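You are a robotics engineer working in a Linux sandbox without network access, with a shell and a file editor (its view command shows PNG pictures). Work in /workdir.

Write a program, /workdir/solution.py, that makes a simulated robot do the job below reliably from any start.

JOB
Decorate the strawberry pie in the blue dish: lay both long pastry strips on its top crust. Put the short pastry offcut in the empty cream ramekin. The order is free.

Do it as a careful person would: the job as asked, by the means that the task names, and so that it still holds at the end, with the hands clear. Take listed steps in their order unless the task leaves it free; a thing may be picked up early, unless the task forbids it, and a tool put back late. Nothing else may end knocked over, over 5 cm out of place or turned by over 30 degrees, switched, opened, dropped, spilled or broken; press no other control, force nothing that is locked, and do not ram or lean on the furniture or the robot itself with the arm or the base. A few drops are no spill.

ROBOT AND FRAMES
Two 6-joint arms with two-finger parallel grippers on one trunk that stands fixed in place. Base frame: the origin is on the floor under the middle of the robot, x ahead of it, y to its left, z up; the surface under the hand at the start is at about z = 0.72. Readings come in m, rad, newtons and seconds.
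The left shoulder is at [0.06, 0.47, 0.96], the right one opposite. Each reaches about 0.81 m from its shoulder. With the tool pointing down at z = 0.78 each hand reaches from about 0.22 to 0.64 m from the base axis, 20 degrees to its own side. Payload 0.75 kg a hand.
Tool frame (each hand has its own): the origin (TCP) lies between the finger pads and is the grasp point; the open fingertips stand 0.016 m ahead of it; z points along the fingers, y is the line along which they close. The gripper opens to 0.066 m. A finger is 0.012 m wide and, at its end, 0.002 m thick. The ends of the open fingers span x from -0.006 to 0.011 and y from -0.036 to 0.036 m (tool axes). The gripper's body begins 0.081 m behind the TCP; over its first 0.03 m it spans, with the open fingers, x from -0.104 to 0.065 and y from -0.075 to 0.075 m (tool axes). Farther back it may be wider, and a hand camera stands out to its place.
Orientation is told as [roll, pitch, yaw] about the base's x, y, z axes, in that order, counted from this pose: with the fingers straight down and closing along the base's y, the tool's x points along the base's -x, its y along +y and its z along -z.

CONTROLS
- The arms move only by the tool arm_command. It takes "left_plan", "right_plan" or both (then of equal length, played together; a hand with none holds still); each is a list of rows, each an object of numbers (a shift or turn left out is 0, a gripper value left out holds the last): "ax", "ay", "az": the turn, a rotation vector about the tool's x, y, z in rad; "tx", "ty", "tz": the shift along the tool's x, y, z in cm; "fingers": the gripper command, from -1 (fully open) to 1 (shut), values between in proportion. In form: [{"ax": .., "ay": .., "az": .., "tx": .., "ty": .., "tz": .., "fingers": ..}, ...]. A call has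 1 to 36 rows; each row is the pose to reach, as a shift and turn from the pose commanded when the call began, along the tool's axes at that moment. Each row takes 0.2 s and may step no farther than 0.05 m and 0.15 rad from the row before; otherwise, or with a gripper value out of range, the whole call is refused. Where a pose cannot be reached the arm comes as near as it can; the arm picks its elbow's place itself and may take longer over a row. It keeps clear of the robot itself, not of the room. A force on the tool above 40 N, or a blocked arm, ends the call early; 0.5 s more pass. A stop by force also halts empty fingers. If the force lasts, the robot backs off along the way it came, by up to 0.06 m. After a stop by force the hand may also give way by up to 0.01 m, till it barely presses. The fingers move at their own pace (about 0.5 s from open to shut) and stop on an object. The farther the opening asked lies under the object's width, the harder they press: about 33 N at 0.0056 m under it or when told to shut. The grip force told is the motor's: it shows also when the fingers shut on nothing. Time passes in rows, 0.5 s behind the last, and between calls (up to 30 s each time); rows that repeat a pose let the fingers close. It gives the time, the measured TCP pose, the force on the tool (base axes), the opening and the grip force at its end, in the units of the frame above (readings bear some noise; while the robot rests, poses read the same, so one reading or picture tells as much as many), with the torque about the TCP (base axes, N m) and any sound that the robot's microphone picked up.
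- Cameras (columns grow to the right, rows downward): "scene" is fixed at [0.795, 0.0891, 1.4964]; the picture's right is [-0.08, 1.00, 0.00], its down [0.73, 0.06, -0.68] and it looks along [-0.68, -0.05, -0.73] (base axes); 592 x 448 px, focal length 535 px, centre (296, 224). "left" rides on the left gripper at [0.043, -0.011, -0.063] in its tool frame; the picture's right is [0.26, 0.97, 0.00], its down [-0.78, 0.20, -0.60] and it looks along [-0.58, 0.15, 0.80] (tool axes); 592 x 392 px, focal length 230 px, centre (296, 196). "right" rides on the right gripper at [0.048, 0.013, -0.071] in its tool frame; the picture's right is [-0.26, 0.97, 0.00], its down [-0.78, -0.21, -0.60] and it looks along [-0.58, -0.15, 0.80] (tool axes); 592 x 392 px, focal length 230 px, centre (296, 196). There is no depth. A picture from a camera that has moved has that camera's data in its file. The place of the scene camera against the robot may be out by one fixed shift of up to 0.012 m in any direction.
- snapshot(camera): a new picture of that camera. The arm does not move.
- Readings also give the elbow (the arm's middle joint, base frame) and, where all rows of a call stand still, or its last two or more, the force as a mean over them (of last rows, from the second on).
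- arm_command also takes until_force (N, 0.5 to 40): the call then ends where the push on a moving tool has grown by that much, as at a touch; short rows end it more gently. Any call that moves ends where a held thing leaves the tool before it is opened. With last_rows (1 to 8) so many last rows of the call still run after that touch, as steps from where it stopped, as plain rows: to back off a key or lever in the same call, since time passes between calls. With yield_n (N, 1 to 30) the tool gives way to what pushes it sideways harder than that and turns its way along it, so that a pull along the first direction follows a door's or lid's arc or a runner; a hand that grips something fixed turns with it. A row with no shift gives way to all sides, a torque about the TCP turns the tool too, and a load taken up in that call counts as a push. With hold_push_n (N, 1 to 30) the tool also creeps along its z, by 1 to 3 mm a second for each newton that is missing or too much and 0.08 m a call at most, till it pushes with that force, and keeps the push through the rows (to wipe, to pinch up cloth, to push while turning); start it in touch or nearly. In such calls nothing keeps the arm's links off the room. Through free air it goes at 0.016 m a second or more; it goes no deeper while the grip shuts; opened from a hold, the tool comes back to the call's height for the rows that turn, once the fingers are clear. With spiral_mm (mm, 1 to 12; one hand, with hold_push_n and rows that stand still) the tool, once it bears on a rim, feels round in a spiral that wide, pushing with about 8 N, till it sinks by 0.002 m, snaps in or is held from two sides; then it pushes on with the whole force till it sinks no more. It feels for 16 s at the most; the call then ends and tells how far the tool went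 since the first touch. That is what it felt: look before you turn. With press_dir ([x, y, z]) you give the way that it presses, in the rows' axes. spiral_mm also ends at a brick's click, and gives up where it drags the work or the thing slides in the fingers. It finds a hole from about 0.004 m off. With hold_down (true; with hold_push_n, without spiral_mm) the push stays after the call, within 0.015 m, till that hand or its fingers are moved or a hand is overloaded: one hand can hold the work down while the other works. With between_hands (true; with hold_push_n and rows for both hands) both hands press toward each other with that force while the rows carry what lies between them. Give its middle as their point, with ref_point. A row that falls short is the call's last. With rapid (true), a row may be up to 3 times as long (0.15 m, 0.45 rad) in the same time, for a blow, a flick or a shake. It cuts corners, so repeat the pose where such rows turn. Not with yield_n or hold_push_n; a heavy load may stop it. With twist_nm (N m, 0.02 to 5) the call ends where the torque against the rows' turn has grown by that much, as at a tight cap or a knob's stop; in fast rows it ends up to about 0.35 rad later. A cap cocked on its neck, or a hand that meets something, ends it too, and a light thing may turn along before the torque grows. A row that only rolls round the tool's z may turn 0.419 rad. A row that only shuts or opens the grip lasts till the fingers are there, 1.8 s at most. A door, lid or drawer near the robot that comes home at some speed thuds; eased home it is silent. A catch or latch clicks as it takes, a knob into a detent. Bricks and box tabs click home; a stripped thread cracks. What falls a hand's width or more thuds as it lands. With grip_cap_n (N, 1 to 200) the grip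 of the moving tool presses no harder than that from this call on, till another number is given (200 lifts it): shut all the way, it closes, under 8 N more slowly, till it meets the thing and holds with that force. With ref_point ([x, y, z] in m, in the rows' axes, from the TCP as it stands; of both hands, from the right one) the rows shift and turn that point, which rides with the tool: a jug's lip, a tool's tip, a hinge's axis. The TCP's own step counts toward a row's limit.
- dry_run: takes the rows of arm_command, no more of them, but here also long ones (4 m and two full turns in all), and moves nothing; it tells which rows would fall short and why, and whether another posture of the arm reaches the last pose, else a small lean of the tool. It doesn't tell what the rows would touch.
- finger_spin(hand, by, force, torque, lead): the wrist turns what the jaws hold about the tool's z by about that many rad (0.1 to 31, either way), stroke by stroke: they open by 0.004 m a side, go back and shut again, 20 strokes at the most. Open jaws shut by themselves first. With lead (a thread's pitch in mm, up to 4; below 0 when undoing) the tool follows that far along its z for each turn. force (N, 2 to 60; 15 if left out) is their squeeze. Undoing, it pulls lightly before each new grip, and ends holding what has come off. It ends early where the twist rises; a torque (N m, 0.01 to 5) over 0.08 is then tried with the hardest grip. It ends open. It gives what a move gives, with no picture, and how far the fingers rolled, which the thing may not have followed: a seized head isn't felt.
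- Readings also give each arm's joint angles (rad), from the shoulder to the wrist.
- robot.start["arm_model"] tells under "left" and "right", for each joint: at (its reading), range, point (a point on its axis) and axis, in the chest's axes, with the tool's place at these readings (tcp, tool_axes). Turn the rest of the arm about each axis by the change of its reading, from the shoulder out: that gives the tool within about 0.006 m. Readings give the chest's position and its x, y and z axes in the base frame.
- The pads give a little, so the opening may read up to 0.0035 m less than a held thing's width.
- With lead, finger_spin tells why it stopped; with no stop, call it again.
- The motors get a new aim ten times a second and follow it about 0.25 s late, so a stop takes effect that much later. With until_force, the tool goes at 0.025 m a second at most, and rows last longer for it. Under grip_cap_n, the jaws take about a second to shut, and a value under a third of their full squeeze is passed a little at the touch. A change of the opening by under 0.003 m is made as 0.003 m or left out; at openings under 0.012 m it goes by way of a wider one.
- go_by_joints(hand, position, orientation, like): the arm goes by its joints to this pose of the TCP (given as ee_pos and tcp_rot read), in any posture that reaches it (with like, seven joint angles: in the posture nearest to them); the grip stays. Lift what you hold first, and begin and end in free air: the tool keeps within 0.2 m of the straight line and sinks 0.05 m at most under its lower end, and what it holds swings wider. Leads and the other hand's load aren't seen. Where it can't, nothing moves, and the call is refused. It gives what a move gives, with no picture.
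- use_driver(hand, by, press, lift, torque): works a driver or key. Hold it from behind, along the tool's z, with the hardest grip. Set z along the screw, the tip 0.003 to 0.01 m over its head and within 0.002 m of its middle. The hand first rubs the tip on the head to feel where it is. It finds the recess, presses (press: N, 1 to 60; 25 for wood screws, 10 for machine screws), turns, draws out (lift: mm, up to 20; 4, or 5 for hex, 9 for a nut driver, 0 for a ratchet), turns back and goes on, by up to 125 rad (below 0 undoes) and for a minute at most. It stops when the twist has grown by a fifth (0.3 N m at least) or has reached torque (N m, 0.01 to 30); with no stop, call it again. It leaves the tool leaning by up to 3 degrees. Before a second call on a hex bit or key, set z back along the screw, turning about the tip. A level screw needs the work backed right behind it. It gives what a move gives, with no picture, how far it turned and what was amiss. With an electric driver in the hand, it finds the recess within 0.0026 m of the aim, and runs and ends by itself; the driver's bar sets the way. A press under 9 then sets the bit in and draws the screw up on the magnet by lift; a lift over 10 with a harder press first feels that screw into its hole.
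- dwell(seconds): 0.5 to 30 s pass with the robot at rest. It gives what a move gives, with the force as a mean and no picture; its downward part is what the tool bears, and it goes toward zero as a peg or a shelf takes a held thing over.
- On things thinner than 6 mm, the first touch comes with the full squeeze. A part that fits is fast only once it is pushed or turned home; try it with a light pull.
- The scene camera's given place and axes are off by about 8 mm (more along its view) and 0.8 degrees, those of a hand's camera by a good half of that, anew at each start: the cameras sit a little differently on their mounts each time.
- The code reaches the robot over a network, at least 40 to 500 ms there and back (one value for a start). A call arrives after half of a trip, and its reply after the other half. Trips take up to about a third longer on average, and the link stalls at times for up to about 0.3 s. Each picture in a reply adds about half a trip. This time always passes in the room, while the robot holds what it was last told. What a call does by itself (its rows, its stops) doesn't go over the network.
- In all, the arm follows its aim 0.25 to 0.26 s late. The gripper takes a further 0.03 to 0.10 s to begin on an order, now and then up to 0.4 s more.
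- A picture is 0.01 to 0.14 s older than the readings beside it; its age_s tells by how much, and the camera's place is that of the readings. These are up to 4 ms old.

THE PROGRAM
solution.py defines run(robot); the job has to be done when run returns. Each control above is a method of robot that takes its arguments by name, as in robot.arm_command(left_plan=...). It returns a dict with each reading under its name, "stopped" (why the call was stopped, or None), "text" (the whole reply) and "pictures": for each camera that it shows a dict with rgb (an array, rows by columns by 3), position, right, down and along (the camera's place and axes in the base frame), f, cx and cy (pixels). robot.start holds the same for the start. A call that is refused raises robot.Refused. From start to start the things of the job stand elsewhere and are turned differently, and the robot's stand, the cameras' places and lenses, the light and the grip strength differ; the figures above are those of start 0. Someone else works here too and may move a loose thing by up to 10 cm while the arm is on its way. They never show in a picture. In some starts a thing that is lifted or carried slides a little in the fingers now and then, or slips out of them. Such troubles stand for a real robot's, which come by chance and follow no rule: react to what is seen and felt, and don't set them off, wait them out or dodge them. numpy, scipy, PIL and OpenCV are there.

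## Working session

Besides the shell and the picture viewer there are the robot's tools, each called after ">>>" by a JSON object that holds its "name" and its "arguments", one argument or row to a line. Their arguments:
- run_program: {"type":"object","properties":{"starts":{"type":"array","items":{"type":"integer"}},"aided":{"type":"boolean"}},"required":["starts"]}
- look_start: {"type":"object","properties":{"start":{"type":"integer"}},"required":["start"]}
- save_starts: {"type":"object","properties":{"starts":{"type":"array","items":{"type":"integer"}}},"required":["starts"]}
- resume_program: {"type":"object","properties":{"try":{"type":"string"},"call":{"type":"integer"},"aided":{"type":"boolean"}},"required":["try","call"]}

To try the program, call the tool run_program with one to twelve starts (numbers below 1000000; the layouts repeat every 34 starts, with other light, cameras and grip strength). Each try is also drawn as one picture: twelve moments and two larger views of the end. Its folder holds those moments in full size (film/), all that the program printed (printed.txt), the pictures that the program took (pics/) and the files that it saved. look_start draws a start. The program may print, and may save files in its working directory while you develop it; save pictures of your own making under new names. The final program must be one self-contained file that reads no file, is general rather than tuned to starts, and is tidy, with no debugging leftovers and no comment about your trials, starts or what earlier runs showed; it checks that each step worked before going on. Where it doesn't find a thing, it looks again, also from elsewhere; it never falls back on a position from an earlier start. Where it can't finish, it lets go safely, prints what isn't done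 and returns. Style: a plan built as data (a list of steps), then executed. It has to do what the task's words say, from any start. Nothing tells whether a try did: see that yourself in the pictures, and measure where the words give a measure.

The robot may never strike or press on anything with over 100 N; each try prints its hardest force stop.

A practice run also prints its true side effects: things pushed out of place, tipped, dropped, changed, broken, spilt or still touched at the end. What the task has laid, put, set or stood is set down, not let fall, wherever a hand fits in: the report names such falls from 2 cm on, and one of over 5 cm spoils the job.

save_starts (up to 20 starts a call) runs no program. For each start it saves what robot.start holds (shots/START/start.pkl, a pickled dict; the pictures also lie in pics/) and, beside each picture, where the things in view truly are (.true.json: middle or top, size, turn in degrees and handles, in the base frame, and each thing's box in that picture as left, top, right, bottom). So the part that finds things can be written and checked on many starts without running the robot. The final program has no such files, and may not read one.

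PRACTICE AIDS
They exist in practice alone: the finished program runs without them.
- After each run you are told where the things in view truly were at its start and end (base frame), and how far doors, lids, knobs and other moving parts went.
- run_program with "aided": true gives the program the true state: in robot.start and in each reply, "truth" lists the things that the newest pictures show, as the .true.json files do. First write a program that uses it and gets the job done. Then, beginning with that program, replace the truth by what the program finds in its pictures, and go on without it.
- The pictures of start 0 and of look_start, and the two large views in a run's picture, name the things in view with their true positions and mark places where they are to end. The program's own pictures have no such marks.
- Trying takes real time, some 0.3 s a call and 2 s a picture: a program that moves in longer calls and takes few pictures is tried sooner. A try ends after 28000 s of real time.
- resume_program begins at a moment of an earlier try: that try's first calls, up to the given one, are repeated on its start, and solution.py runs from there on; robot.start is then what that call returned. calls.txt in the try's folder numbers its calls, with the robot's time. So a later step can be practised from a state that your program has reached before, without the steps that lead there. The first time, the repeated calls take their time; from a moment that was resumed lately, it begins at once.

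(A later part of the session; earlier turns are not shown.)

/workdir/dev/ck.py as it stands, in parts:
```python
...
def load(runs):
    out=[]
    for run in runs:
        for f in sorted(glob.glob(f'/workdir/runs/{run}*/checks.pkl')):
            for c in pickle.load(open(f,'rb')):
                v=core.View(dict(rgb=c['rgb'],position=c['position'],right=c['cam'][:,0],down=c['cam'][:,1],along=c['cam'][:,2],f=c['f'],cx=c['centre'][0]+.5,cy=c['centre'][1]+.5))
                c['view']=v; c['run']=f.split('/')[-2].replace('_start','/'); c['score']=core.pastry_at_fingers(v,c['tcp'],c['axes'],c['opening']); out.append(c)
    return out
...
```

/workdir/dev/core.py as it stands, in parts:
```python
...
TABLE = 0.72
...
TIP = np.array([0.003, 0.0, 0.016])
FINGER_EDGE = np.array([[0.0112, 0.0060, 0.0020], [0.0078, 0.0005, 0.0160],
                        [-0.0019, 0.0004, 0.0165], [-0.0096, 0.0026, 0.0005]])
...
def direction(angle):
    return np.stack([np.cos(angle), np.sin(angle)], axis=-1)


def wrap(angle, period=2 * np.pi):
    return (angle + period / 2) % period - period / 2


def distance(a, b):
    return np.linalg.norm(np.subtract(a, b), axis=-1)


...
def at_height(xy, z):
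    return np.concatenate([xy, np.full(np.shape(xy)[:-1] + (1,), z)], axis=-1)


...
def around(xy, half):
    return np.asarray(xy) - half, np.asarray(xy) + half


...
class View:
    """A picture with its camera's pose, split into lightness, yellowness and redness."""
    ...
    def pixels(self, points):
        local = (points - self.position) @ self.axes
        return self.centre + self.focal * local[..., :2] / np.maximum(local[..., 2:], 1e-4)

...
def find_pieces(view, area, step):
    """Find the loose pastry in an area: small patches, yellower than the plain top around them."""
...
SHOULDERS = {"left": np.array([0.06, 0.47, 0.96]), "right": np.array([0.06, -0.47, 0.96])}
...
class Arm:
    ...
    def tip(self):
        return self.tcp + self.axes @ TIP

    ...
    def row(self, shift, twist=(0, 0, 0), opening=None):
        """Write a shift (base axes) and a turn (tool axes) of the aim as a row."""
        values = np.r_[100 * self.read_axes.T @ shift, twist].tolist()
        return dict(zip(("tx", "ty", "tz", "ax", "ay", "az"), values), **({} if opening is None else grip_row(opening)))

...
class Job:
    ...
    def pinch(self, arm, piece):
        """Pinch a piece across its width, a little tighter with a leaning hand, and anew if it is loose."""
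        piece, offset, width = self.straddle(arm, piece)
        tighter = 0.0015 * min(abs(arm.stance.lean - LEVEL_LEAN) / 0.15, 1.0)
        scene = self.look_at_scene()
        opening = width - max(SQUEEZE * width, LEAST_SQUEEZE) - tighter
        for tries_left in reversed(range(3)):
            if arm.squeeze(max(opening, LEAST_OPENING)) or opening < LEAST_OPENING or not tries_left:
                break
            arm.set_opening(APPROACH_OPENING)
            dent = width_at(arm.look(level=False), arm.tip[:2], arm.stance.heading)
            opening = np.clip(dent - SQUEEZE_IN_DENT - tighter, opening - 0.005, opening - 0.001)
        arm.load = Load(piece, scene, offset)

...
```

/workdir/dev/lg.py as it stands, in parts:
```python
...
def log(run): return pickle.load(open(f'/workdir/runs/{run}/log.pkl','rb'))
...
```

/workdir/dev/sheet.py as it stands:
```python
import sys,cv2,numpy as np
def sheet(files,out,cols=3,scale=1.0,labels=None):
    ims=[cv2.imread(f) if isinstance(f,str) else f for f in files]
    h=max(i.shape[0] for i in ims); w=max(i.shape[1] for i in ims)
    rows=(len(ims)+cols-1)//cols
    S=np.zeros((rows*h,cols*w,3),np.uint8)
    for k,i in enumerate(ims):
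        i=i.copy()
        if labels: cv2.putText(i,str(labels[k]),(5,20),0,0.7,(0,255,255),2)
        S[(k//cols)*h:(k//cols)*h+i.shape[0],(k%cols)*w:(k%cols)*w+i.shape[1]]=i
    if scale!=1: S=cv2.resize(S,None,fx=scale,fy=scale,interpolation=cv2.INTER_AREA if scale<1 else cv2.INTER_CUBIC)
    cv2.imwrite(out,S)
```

View /workdir/dev/view/a.png

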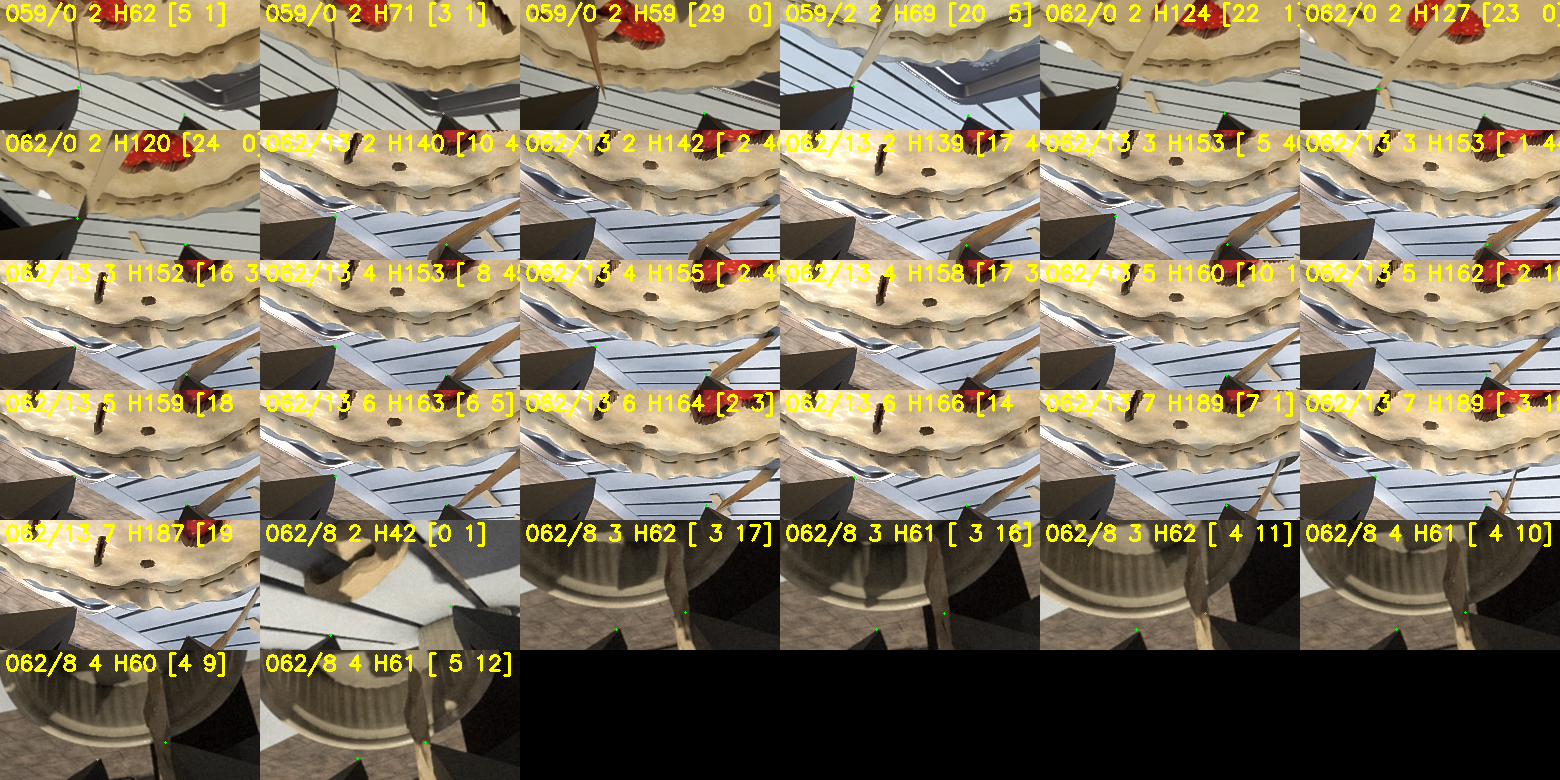

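```bash
cd /workdir && cat > dev/t_cling.py <<'E'
import sys; sys.path.insert(0,'/workdir/dev')
from ck import *
from core import *
C=load(sys.argv[1:])
def ends(c): return c['view'].pixels(c['tcp'] + (FINGER_EDGE[1] + [0, c['opening'] / 2, 0]) * [[1, -1, 1], [1, 1, 1]] @ c['axes'].T)
def least(g,d):
    return np.min([cv2.dilate(c['view'].yellow-np.percentile(c['view'].yellow[c['view'].light > 0.5], 20),np.ones((d,d),np.uint8)) for c in g],axis=0)
G=[C[i:i+3] for i in range(0,len(C),3)]
def score(g,d,R,n):
    m=least(g,d); px=np.stack(np.meshgrid(np.arange(m.shape[1]),np.arange(m.shape[0])),-1)
    near=np.min([distance(px,e) for e in ends(g[0])],axis=0)<R
    return np.sort(m[near])[-n]
for P in [(3,20,20),(5,20,30),(7,20,40),(5,14,20),(5,25,40)]:
    pos,neg=[],[]
    for g in G:
        h=sum(c['state'][0]=='H' for c in g)
        (pos if h==3 else neg if h==0 else []).append(int(round(score(g,*P)*100)))
    print(P,'pos',sorted(pos),'neg',sorted(neg)[::-1][:22],len(neg))
ims,labs=[],[]
for g in G:
    m=least(g,5); e=ends(g[0]); c=e.mean(0).astype(int); im=cv2.cvtColor(np.clip(m*700,0,255).astype(np.uint8),cv2.COLOR_GRAY2BGR)
    for p in e: cv2.circle(im,tuple(int(x) for x in p),20,(0,0,255) if g[2]['state'][0]=='H' else (0,255,0),1)
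    ims.append(im[c[1]-70:c[1]+45,c[0]-100:c[0]+100]); labs.append(f"{g[0]['run'][1:]} {g[0]['group']} {score(g,5,20,30)*100:.0f}")
sheet(ims,'/workdir/dev/view/a.png',8,1,labs)
E
python3 dev/t_cling.py 059 062
```

```text
(3, 20, 20) pos [25, 25, 25, 25, 26, 26, 27, 34, 41, 42] neg [29, 27, 26, 26, 26, 26, 26, 26, 26, 26, 26, 25, 25, 24, 24, 23, 23, 23, 22, 21, 21, 20] 45
(5, 20, 30) pos [26, 26, 26, 26, 26, 27, 27, 34, 41, 43] neg [30, 27, 27, 27, 27, 27, 26, 26, 26, 26, 26, 26, 25, 25, 24, 24, 24, 23, 22, 22, 21, 21] 45
(7, 20, 40) pos [26, 26, 26, 26, 27, 27, 27, 34, 42, 44] neg [30, 28, 27, 27, 27, 27, 27, 26, 26, 26, 26, 26, 26, 25, 25, 25, 24, 23, 22, 22, 21, 21] 45
(5, 14, 20) pos [25, 25, 26, 26, 26, 26, 27, 32, 33, 39] neg [27, 26, 26, 26, 26, 26, 26, 26, 25, 25, 25, 25, 25, 24, 23, 23, 22, 22, 22, 21, 21, 20] 45
(5, 25, 40) pos [26, 26, 26, 26, 26, 28, 30, 34, 41, 45] neg [30, 28, 27, 27, 27, 27, 27, 26, 26, 26, 26, 26, 26, 26, 25, 24, 23, 23, 22, 22, 21, 21] 45
```

View /workdir/dev/view/a.png

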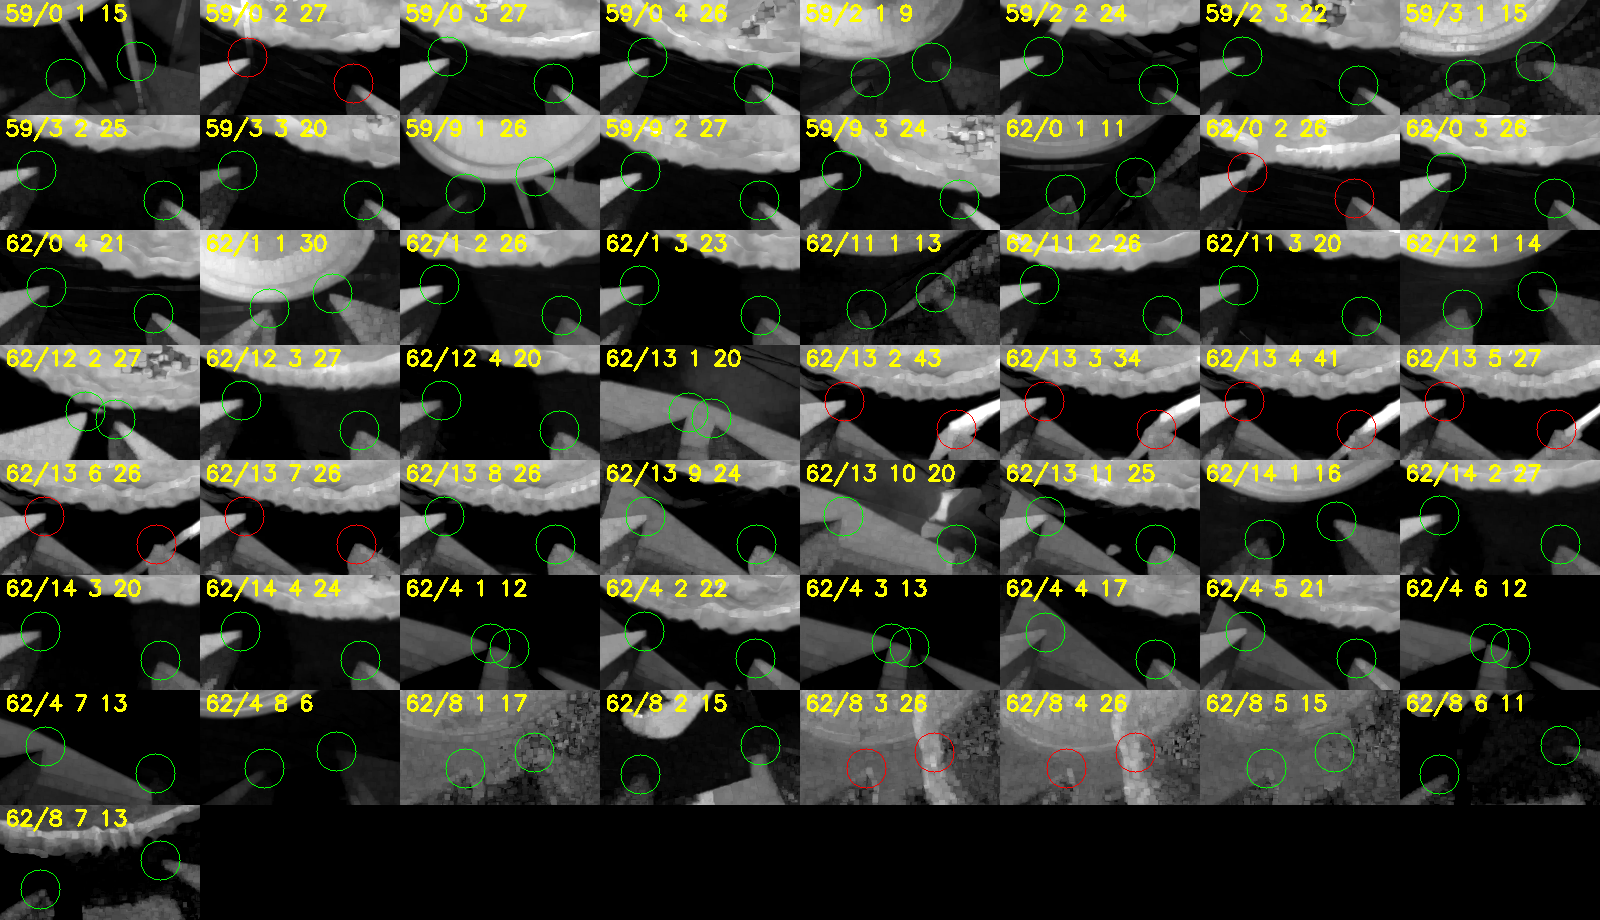

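```bash
cd /workdir && python3 - <<'E'
import sys; sys.path.insert(0,'/workdir/dev')
from ck import *
from core import *
np.set_printoptions(precision=3,suppress=True)
C=load(['062'])
R={'062/1':(0.327,-0.271),'062/0':(0.255,-0.263),'062/11':(0.256,-0.147),'062/12':(0.381,-0.213),'062/14':(0.341,-0.19)}
for c in C:
    if c['run'] in R and (c['group']==1 or c['run']=='062/12' and c['group']==2):
        a=c['axes']; tip=c['tcp']+a@TIP; h=np.arctan2(a[1,1],a[0,1])-np.pi/2; ctr=R[c['run']] if c['group']==1 else (0.372,0.337)
        print(c['run'],c['group'],'head %.2f lean %.2f'%(wrap(h),np.arccos(-a[2,2])),'ahead %.0f side %.0f z %.0f'%((tip[:2]-ctr)@direction(h)*1000,(tip[:2]-ctr)@direction(h+np.pi/2)*1000,(tip[2]-TABLE)*1000))
from lg import log
for run in ('059_start2','062_start1'):
    n=0
    for i,(nm,k,r) in enumerate(log(run)):
        if nm=='arm_command' and 'is_empty' in k['tag'] and 'left_plan' in k and n<7: print(run,i,len(k['left_plan']),np.round(r['left_joint angles'],2)); n+=1
E
```

```text
062/0 1 head 2.10 lean 0.72 ahead 26 side -3 z 75
062/0 1 head 2.24 lean 0.72 ahead 20 side -5 z 72
062/0 1 head 1.96 lean 0.72 ahead 25 side 3 z 65
062/1 1 head 1.92 lean 0.71 ahead 14 side 2 z 79
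062/1 1 head 2.07 lean 0.72 ahead 12 side -1 z 72
062/1 1 head 1.78 lean 0.72 ahead 16 side 3 z 65
062/11 1 head 2.26 lean 0.72 ahead 30 side -5 z 75
062/11 1 head 2.43 lean 0.72 ahead 25 side -9 z 71
062/11 1 head 2.10 lean 0.72 ahead 27 side -1 z 71
062/12 1 head 2.09 lean 0.72 ahead 22 side 2 z 77
062/12 1 head 2.25 lean 0.73 ahead 18 side -4 z 71
062/12 1 head 1.94 lean 0.72 ahead 20 side 3 z 72
062/12 2 head -1.74 lean 0.72 ahead 12 side -11 z 128
062/12 2 head -1.60 lean 0.73 ahead 11 side -8 z 119
062/12 2 head -1.88 lean 0.72 ahead 13 side -9 z 123
062/14 1 head 2.10 lean 0.72 ahead 19 side -1 z 78
062/14 1 head 2.25 lean 0.73 ahead 15 side -7 z 71
062/14 1 head 1.93 lean 0.71 ahead 13 side -2 z 72
059_start2 87 2 [ 0.43  0.38  0.    2.01 -0.1   0.77 -0.73]
059_start2 88 2 [ 0.43  0.36  0.    2.   -0.1   0.78 -0.73]
059_start2 89 7 [ 0.23  0.21  0.    2.21  1.04  0.55 -1.85]
059_start2 91 4 [ 0.32  0.15  0.    2.31  1.14  0.31 -1.63]
059_start2 93 7 [ 0.18  0.26  0.    2.11  0.91  0.76 -2.  ]
059_start2 94 1 [ 0.17  0.29  0.    2.09  0.9   0.78 -2.02]
059_start2 96 6 [ 0.42  0.26  0.    1.97 -0.08  0.9  -0.76]
062_start1 86 1 [ 0.37  0.29  0.    1.93  0.06  0.92 -0.88]
062_start1 87 9 [ 0.15  0.35  0.    1.99  0.88  1.05 -2.17]
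062_start1 89 2 [ 0.14  0.35  0.    2.07  0.98  0.95 -2.14]
062_start1 91 4 [ 0.15  0.4   0.    1.91  0.81  1.14 -2.21]
062_start1 93 8 [ 0.37  0.28  0.    1.94  0.08  0.92 -0.91]
062_start1 141 1 [ 0.48  0.16  0.    2.13  0.06  0.87 -0.78]
062_start1 142 10 [ 0.22  0.26  0.    2.15  0.85  1.04 -2.26]
```

```bash
cd /workdir && python3 - <<'E'
import sys; sys.path.insert(0,'/workdir/dev')
from lg import *
import core
ims,labs=[],[]
for run in ('062_start14','062_start8','062_start4','062_start13'):
    L=log(run)
    for i,(n,k,r) in enumerate(L):
        if n=='snapshot' and k['tag'].endswith('carry/look_at_scene'):
            j=max(j for j in range(i) if L[j][0]=='arm_command' and 'squeeze' in L[j][1]['tag']); h='left' if 'left_plan' in L[j][1] else 'right'; xy=np.array(L[j][2][h+'_ee_pos'][:2])
            v=core.View(r['pictures']['scene']); P=core.find_pieces(v,core.around(xy,0.11),0.001)
            T=[(np.round(t['centre'],3).tolist(),t['top_z']) for t in r['truth'] if 'pastry' in t['name'] and np.hypot(*(np.array(t['centre'][:2])-xy))<0.07]
            if T: 
                print(run[4:],i,xy,T,[(np.round(p.xy,3).tolist(),round(p.area*1e6),p.clear) for p in P])
                c=v.pixels(core.at_height(xy,0.72)).astype(int); im=np.pad(v.rgb,((100,100),(100,100),(0,0)))[c[1]+30:c[1]+150,c[0]+20:c[0]+180]
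                ims.append(cv2.resize(im[...,::-1],None,fx=2,fy=2)); labs.append(f'{run[9:]} {i}')
sheet(ims,'/workdir/dev/view/a.png',5,1,labs)
E
```

```text
start14 163 [0.3531 0.0231] [([0.361, 0.033, 0.723], 0.731)] []
start8 39 [ 0.291  -0.3841] [([0.286, -0.405, 0.722], 0.725)] [([0.327, -0.298], 962, np.True_), ([0.393, -0.37], 343, np.False_)]
start4 33 [0.6593 0.0887] [([0.671, 0.077, 0.722], 0.724)] [([0.581, 0.116], 1297, np.True_), ([0.658, 0.181], 814, np.True_), ([0.675, 0.067], 500, np.True_)]
start4 135 [0.6613 0.0878] [([0.671, 0.077, 0.722], 0.725)] [([0.582, 0.116], 1283, np.True_), ([0.674, 0.067], 493, np.True_)]
start4 288 [0.6569 0.0873] [([0.671, 0.077, 0.722], 0.725)] [([0.674, 0.067], 494, np.True_)]
start13 31 [0.6616 0.0849] [([0.67, 0.078, 0.722], 0.724)] [([0.57, 0.117], 655, np.True_), ([0.641, 0.182], 499, np.True_), ([0.651, 0.075], 416, np.True_)]
start13 452 [0.5178 0.273 ] [([0.521, 0.283, 0.728], 0.749)] []
```

View /workdir/dev/view/a.png

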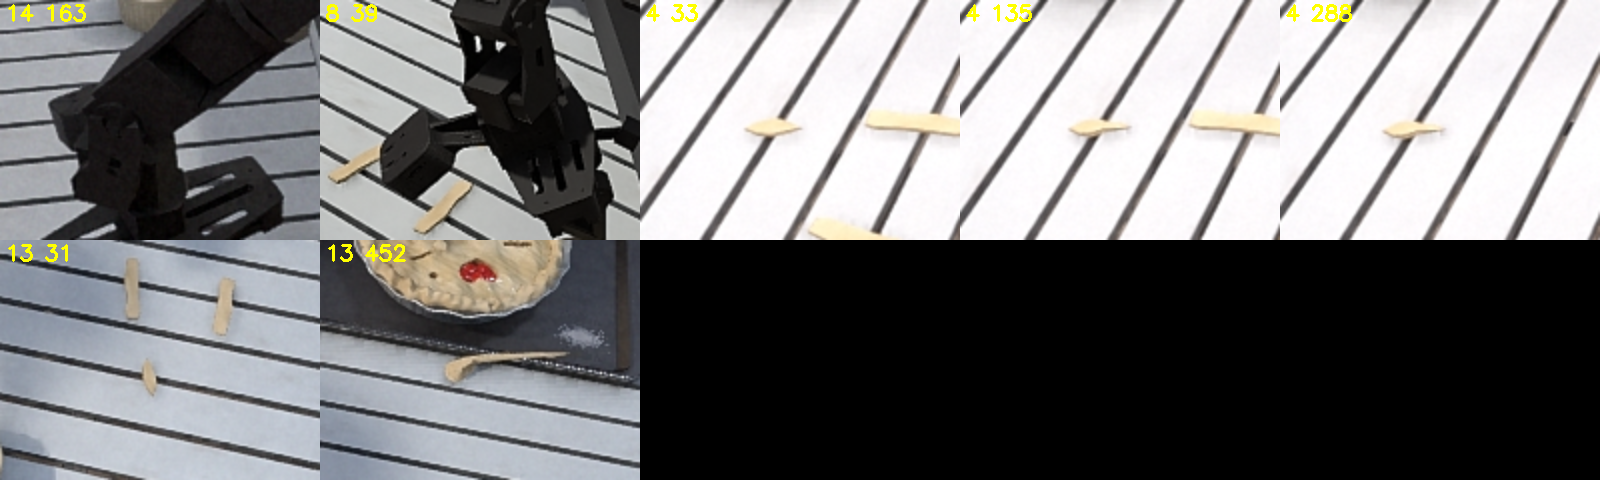

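```bash
cd /workdir && cat > dev/t_cling.py <<'E'
import sys; sys.path.insert(0,'/workdir/dev')
from ck import *
from core import *
from lg import log
C=load(sys.argv[1:]); G=[C[i:i+3] for i in range(0,len(C),3)]
def ends(c): return c['view'].pixels(c['tcp'] + (FINGER_EDGE[1] + [0, c['opening'] / 2, 0]) * [[1, -1, 1], [1, 1, 1]] @ c['axes'].T)
refs={}
for run in sorted({g[0]['run'] for g in G}):
    L=log(run.replace('/','_start')); out=[]; ref=None
    for n,k,r in L[1:]:
        if n=='snapshot' and k['camera']!='scene':
            if k['tag'].endswith('straddle'):
                v=View(r['pictures'][k['camera']]); h=k['camera']; box=(slice(60,230),slice(230,362)); y=v.yellow[box][v.light[box]>0.2]
                t=np.median(y); ref=(np.median(y[y>np.percentile(y,20)+0.15]), t)
            if '_shows' in k['tag']: out.append(ref)
    refs[run]=out
pos,neg=[],[]
for run in refs:
    for g,ref in zip([g for g in G if g[0]['run']==run],refs[run][::3]):
        m=np.min([cv2.dilate(c['view'].yellow,np.ones((5,5),np.uint8)) for c in g],axis=0); px=np.stack(np.meshgrid(np.arange(m.shape[1]),np.arange(m.shape[0])),-1)
        near=np.any([(distance(px,e)<20)&(px[...,1]<e[1]-4) for e in ends(g[0])],axis=0)
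        s=np.sort(m[near])[-25]; h=sum(c['state'][0]=='H' for c in g)
        (pos if h==3 else neg if h==0 else []).append((round((s-ref[0])*100),round((s-ref[1])*100),run[1:]+'.'+str(g[0]['group'])))
print('pos',sorted(pos)); print('neg',sorted(neg)[::-1][:24])
E
python3 dev/t_cling.py 059 062
```

```text
pos [(-24, -1, '62/13.7'), (-19, 5, '62/13.6'), (-11, 8, '59/0.2'), (-7, 16, '62/13.5'), (3, 22, '62/0.2'), (5, 24, '62/8.3'), (6, 25, '62/8.4'), (8, 32, '62/13.3'), (15, 39, '62/13.4'), (18, 41, '62/13.2')]
neg [(3, 24, '59/9.1'), (2, 23, '62/1.1'), (2, 22, '59/9.3'), (2, 22, '59/0.3'), (-1, 21, '62/12.2'), (-1, 18, '59/0.4'), (-2, 17, '62/8.1'), (-4, 15, '62/8.7'), (-5, 15, '62/8.5'), (-5, 14, '62/8.6'), (-6, 12, '62/4.5'), (-6, 12, '62/4.4'), (-7, 12, '62/0.3'), (-8, 16, '62/13.9'), (-8, 15, '62/13.10'), (-8, 15, '62/13.1'), (-8, 12, '62/4.7'), (-10, 11, '62/4.3'), (-10, 11, '62/11.1'), (-10, 9, '59/0.1'), (-11, 9, '62/13.11'), (-14, 6, '59/9.2'), (-16, 4, '62/4.6'), (-17, 3, '59/3.1')]
```

```bash
cd /workdir && cat > dev/pose.py <<'E'
import sys; sys.path.insert(0,'/workdir/dev')
from lg import *
import core
run,a,b=sys.argv[1],int(sys.argv[2]),int(sys.argv[3])
for i,(n,k,r) in enumerate(log(run)):
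    if a<=i<=b and n=='arm_command':
        h='left' if 'left_plan' in k else 'right'; A=core.Rotation.from_euler('xyz',r[h+'_tcp_rot']).as_matrix()@core.POINTING_DOWN; p=np.array(r[h+'_ee_pos']); row=k[h+'_plan'][-1]
        note=[l for l in r['text'].split('\n') if 'short' in l or 'reach' in l]
        print(i,k['tag'].split('/')[-2],len(k[h+'_plan']),np.round([row.get(a,0)*10 for a in ('tx','ty','tz')]).astype(int),np.round((p+A@core.TIP)*1000).astype(int),'h%.2f l%.2f'%(core.wrap(np.arctan2(A[1,1],A[0,1])-np.pi/2),np.arccos(-A[2,2])),'R%.0f'%(1000*core.distance(p+A@core.WRIST,core.SHOULDERS[h])),np.round(r[h+'_wrist_force']).astype(int),np.round(r[h+'_joint angles'],2)[[0,1,3,4,5,6]] if len(sys.argv)>4 else '',note[0][:100] if note else '')
E
python3 dev/lg.py 062_start8 calls | grep -E "swing|set_down" | awk '{print $1,$2}' | tr '\n' ';'; echo; python3 dev/pose.py 062_start8 98 112 j; python3 dev/pose.py 062_start13 392 405 j
```

```text
38 swing/play;92 swing/play;107 set_down/play;108 set_down/play;151 swing/play;260 swing/play;265 set_down/play;266 set_down/play;309 swing/play;315 set_down/play;316 set_down/play;
98 move 2 [-31 -12   8] [556 -60 825] h0.71 l0.22 R605 [-7 -6  4] [ 0.68  1.22  0.25  0.03  1.46 -0.03] right hand out of reach, approached as far as the arm can: row 1 (row 1: joint 2 at its end (1 is at
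99 move 2 [-31 -12   8] [557 -59 825] h0.71 l0.22 R606 [-2 -1  5] [ 0.68  1.23  0.23  0.03  1.46 -0.03] right hand out of reach, approached as far as the arm can: row 1 (row 1: joint 2 at its end (1 is at
100 move 1 [  3   1 -26] [547 -67 824] h0.71 l0.19 R599 [24 20 -2] [ 0.68  1.1   0.5   0.03  1.36 -0.03] 
101 move 1 [ -9   1 -24] [549 -66 845] h0.70 l0.21 R600 [ 0  0 -8] [ 0.68  1.08  0.47  0.03  1.39 -0.02] 
102 move 11 [291 -36 -68] [ 341 -285  860] h0.88 l0.03 R365 [10  8 -2] [ 0.58  0.14  2.05  0.02  0.98 -0.31] 
103 move 3 [ 2 -5 70] [ 344 -289  797] h0.88 l0.03 R352 [1 3 5] [ 0.56  0.29  2.1   0.01  0.79 -0.32] 
106 move 3 [-32   1  28] [ 369 -266  769] h0.88 l0.13 R347 [2 0 6] [ 0.57  0.36  2.12  0.06  0.54 -0.37] 
107 set_down 5 [18  5 19] [ 357 -273  749] h0.89 l0.13 R332 [2 3 7] [ 0.57  0.39  2.18  0.07  0.45 -0.39] 
108 set_down 3 [ 9  0 12] [ 353 -277  736] h0.89 l0.13 R326 [3 3 5] [ 0.56  0.42  2.2   0.08  0.4  -0.4 ] 
109 lower 1 [ 1 -1  6] [ 352 -278  730] h0.89 l0.13 R325 [1 2 5] [ 0.56  0.44  2.2   0.09  0.38 -0.4 ] 
110 lower 1 [ 0 -1  3] [ 352 -278  727] h0.88 l0.14 R324 [1 1 6] [ 0.56  0.44  2.21  0.1   0.36 -0.41] 
111 set_opening 2 [0 0 0] [ 352 -279  727] h0.88 l0.13 R324 [-3 -2  0] [ 0.56  0.44  2.21  0.09  0.36 -0.4 ] 
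112 move 3 [ -5   0 -28] [ 347 -282  741] h0.88 l0.11 R324 [  0   0 -10] [ 0.56  0.4   2.21  0.1   0.44 -0.41] 
393 move 2 [-6  0 26] [443  37 736] h1.38 l0.27 R586 [-19 -25   3] [ 0.89  1.14  0.71  0.13  1.04 -0.55] 
395 lower 1 [2 2 8] [441  38 729] h1.38 l0.26 R586 [-17 -21   5] [ 0.89  1.16  0.71  0.12  1.04 -0.54] 
396 lower 1 [1 0 3] [442  38 727] h1.38 l0.26 R586 [-10 -15   8] [ 0.89  1.17  0.7   0.12  1.03 -0.54] 
397 lower 1 [1 1 2] [442  38 727] h1.38 l0.26 R587 [ 0 -2 10] [ 0.89  1.17  0.7   0.12  1.03 -0.54] 
398 lower 1 [1 0 3] [442  39 727] h1.38 l0.26 R588 [-20 -26  12] [ 0.89  1.17  0.69  0.12  1.04 -0.54] 
399 lower 1 [1 0 2] [442  39 727] h1.38 l0.26 R588 [-22 -29  14] [ 0.89  1.18  0.68  0.12  1.05 -0.54] 
400 lower 1 [1 0 2] [443  40 727] h1.38 l0.26 R588 [-21 -29  17] [ 0.89  1.18  0.67  0.12  1.05 -0.54] 
401 lower 1 [1 0 3] [443  40 727] h1.38 l0.26 R589 [ 8  6 17] [ 0.89  1.18  0.67  0.12  1.05 -0.54] 
402 lower 1 [1 0 2] [443  40 727] h1.38 l0.26 R588 [ -5 -10  18] [ 0.89  1.18  0.67  0.12  1.05 -0.54] 
403 lower 1 [1 0 2] [443  40 727] h1.39 l0.27 R589 [ 8  8 23] [ 0.89  1.18  0.67  0.12  1.05 -0.55] 
404 lower 1 [1 0 2] [443  40 727] h1.39 l0.27 R589 [18 22  1] [ 0.89  1.18  0.66  0.13  1.06 -0.55] 
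405 move 6 [ -75 -113  -68] [ 342  294 1046] h0.01 l0.02 R449 [-9  7 -6] [ 0.55 -0.09  1.67  0.01  1.55  0.56] 
```

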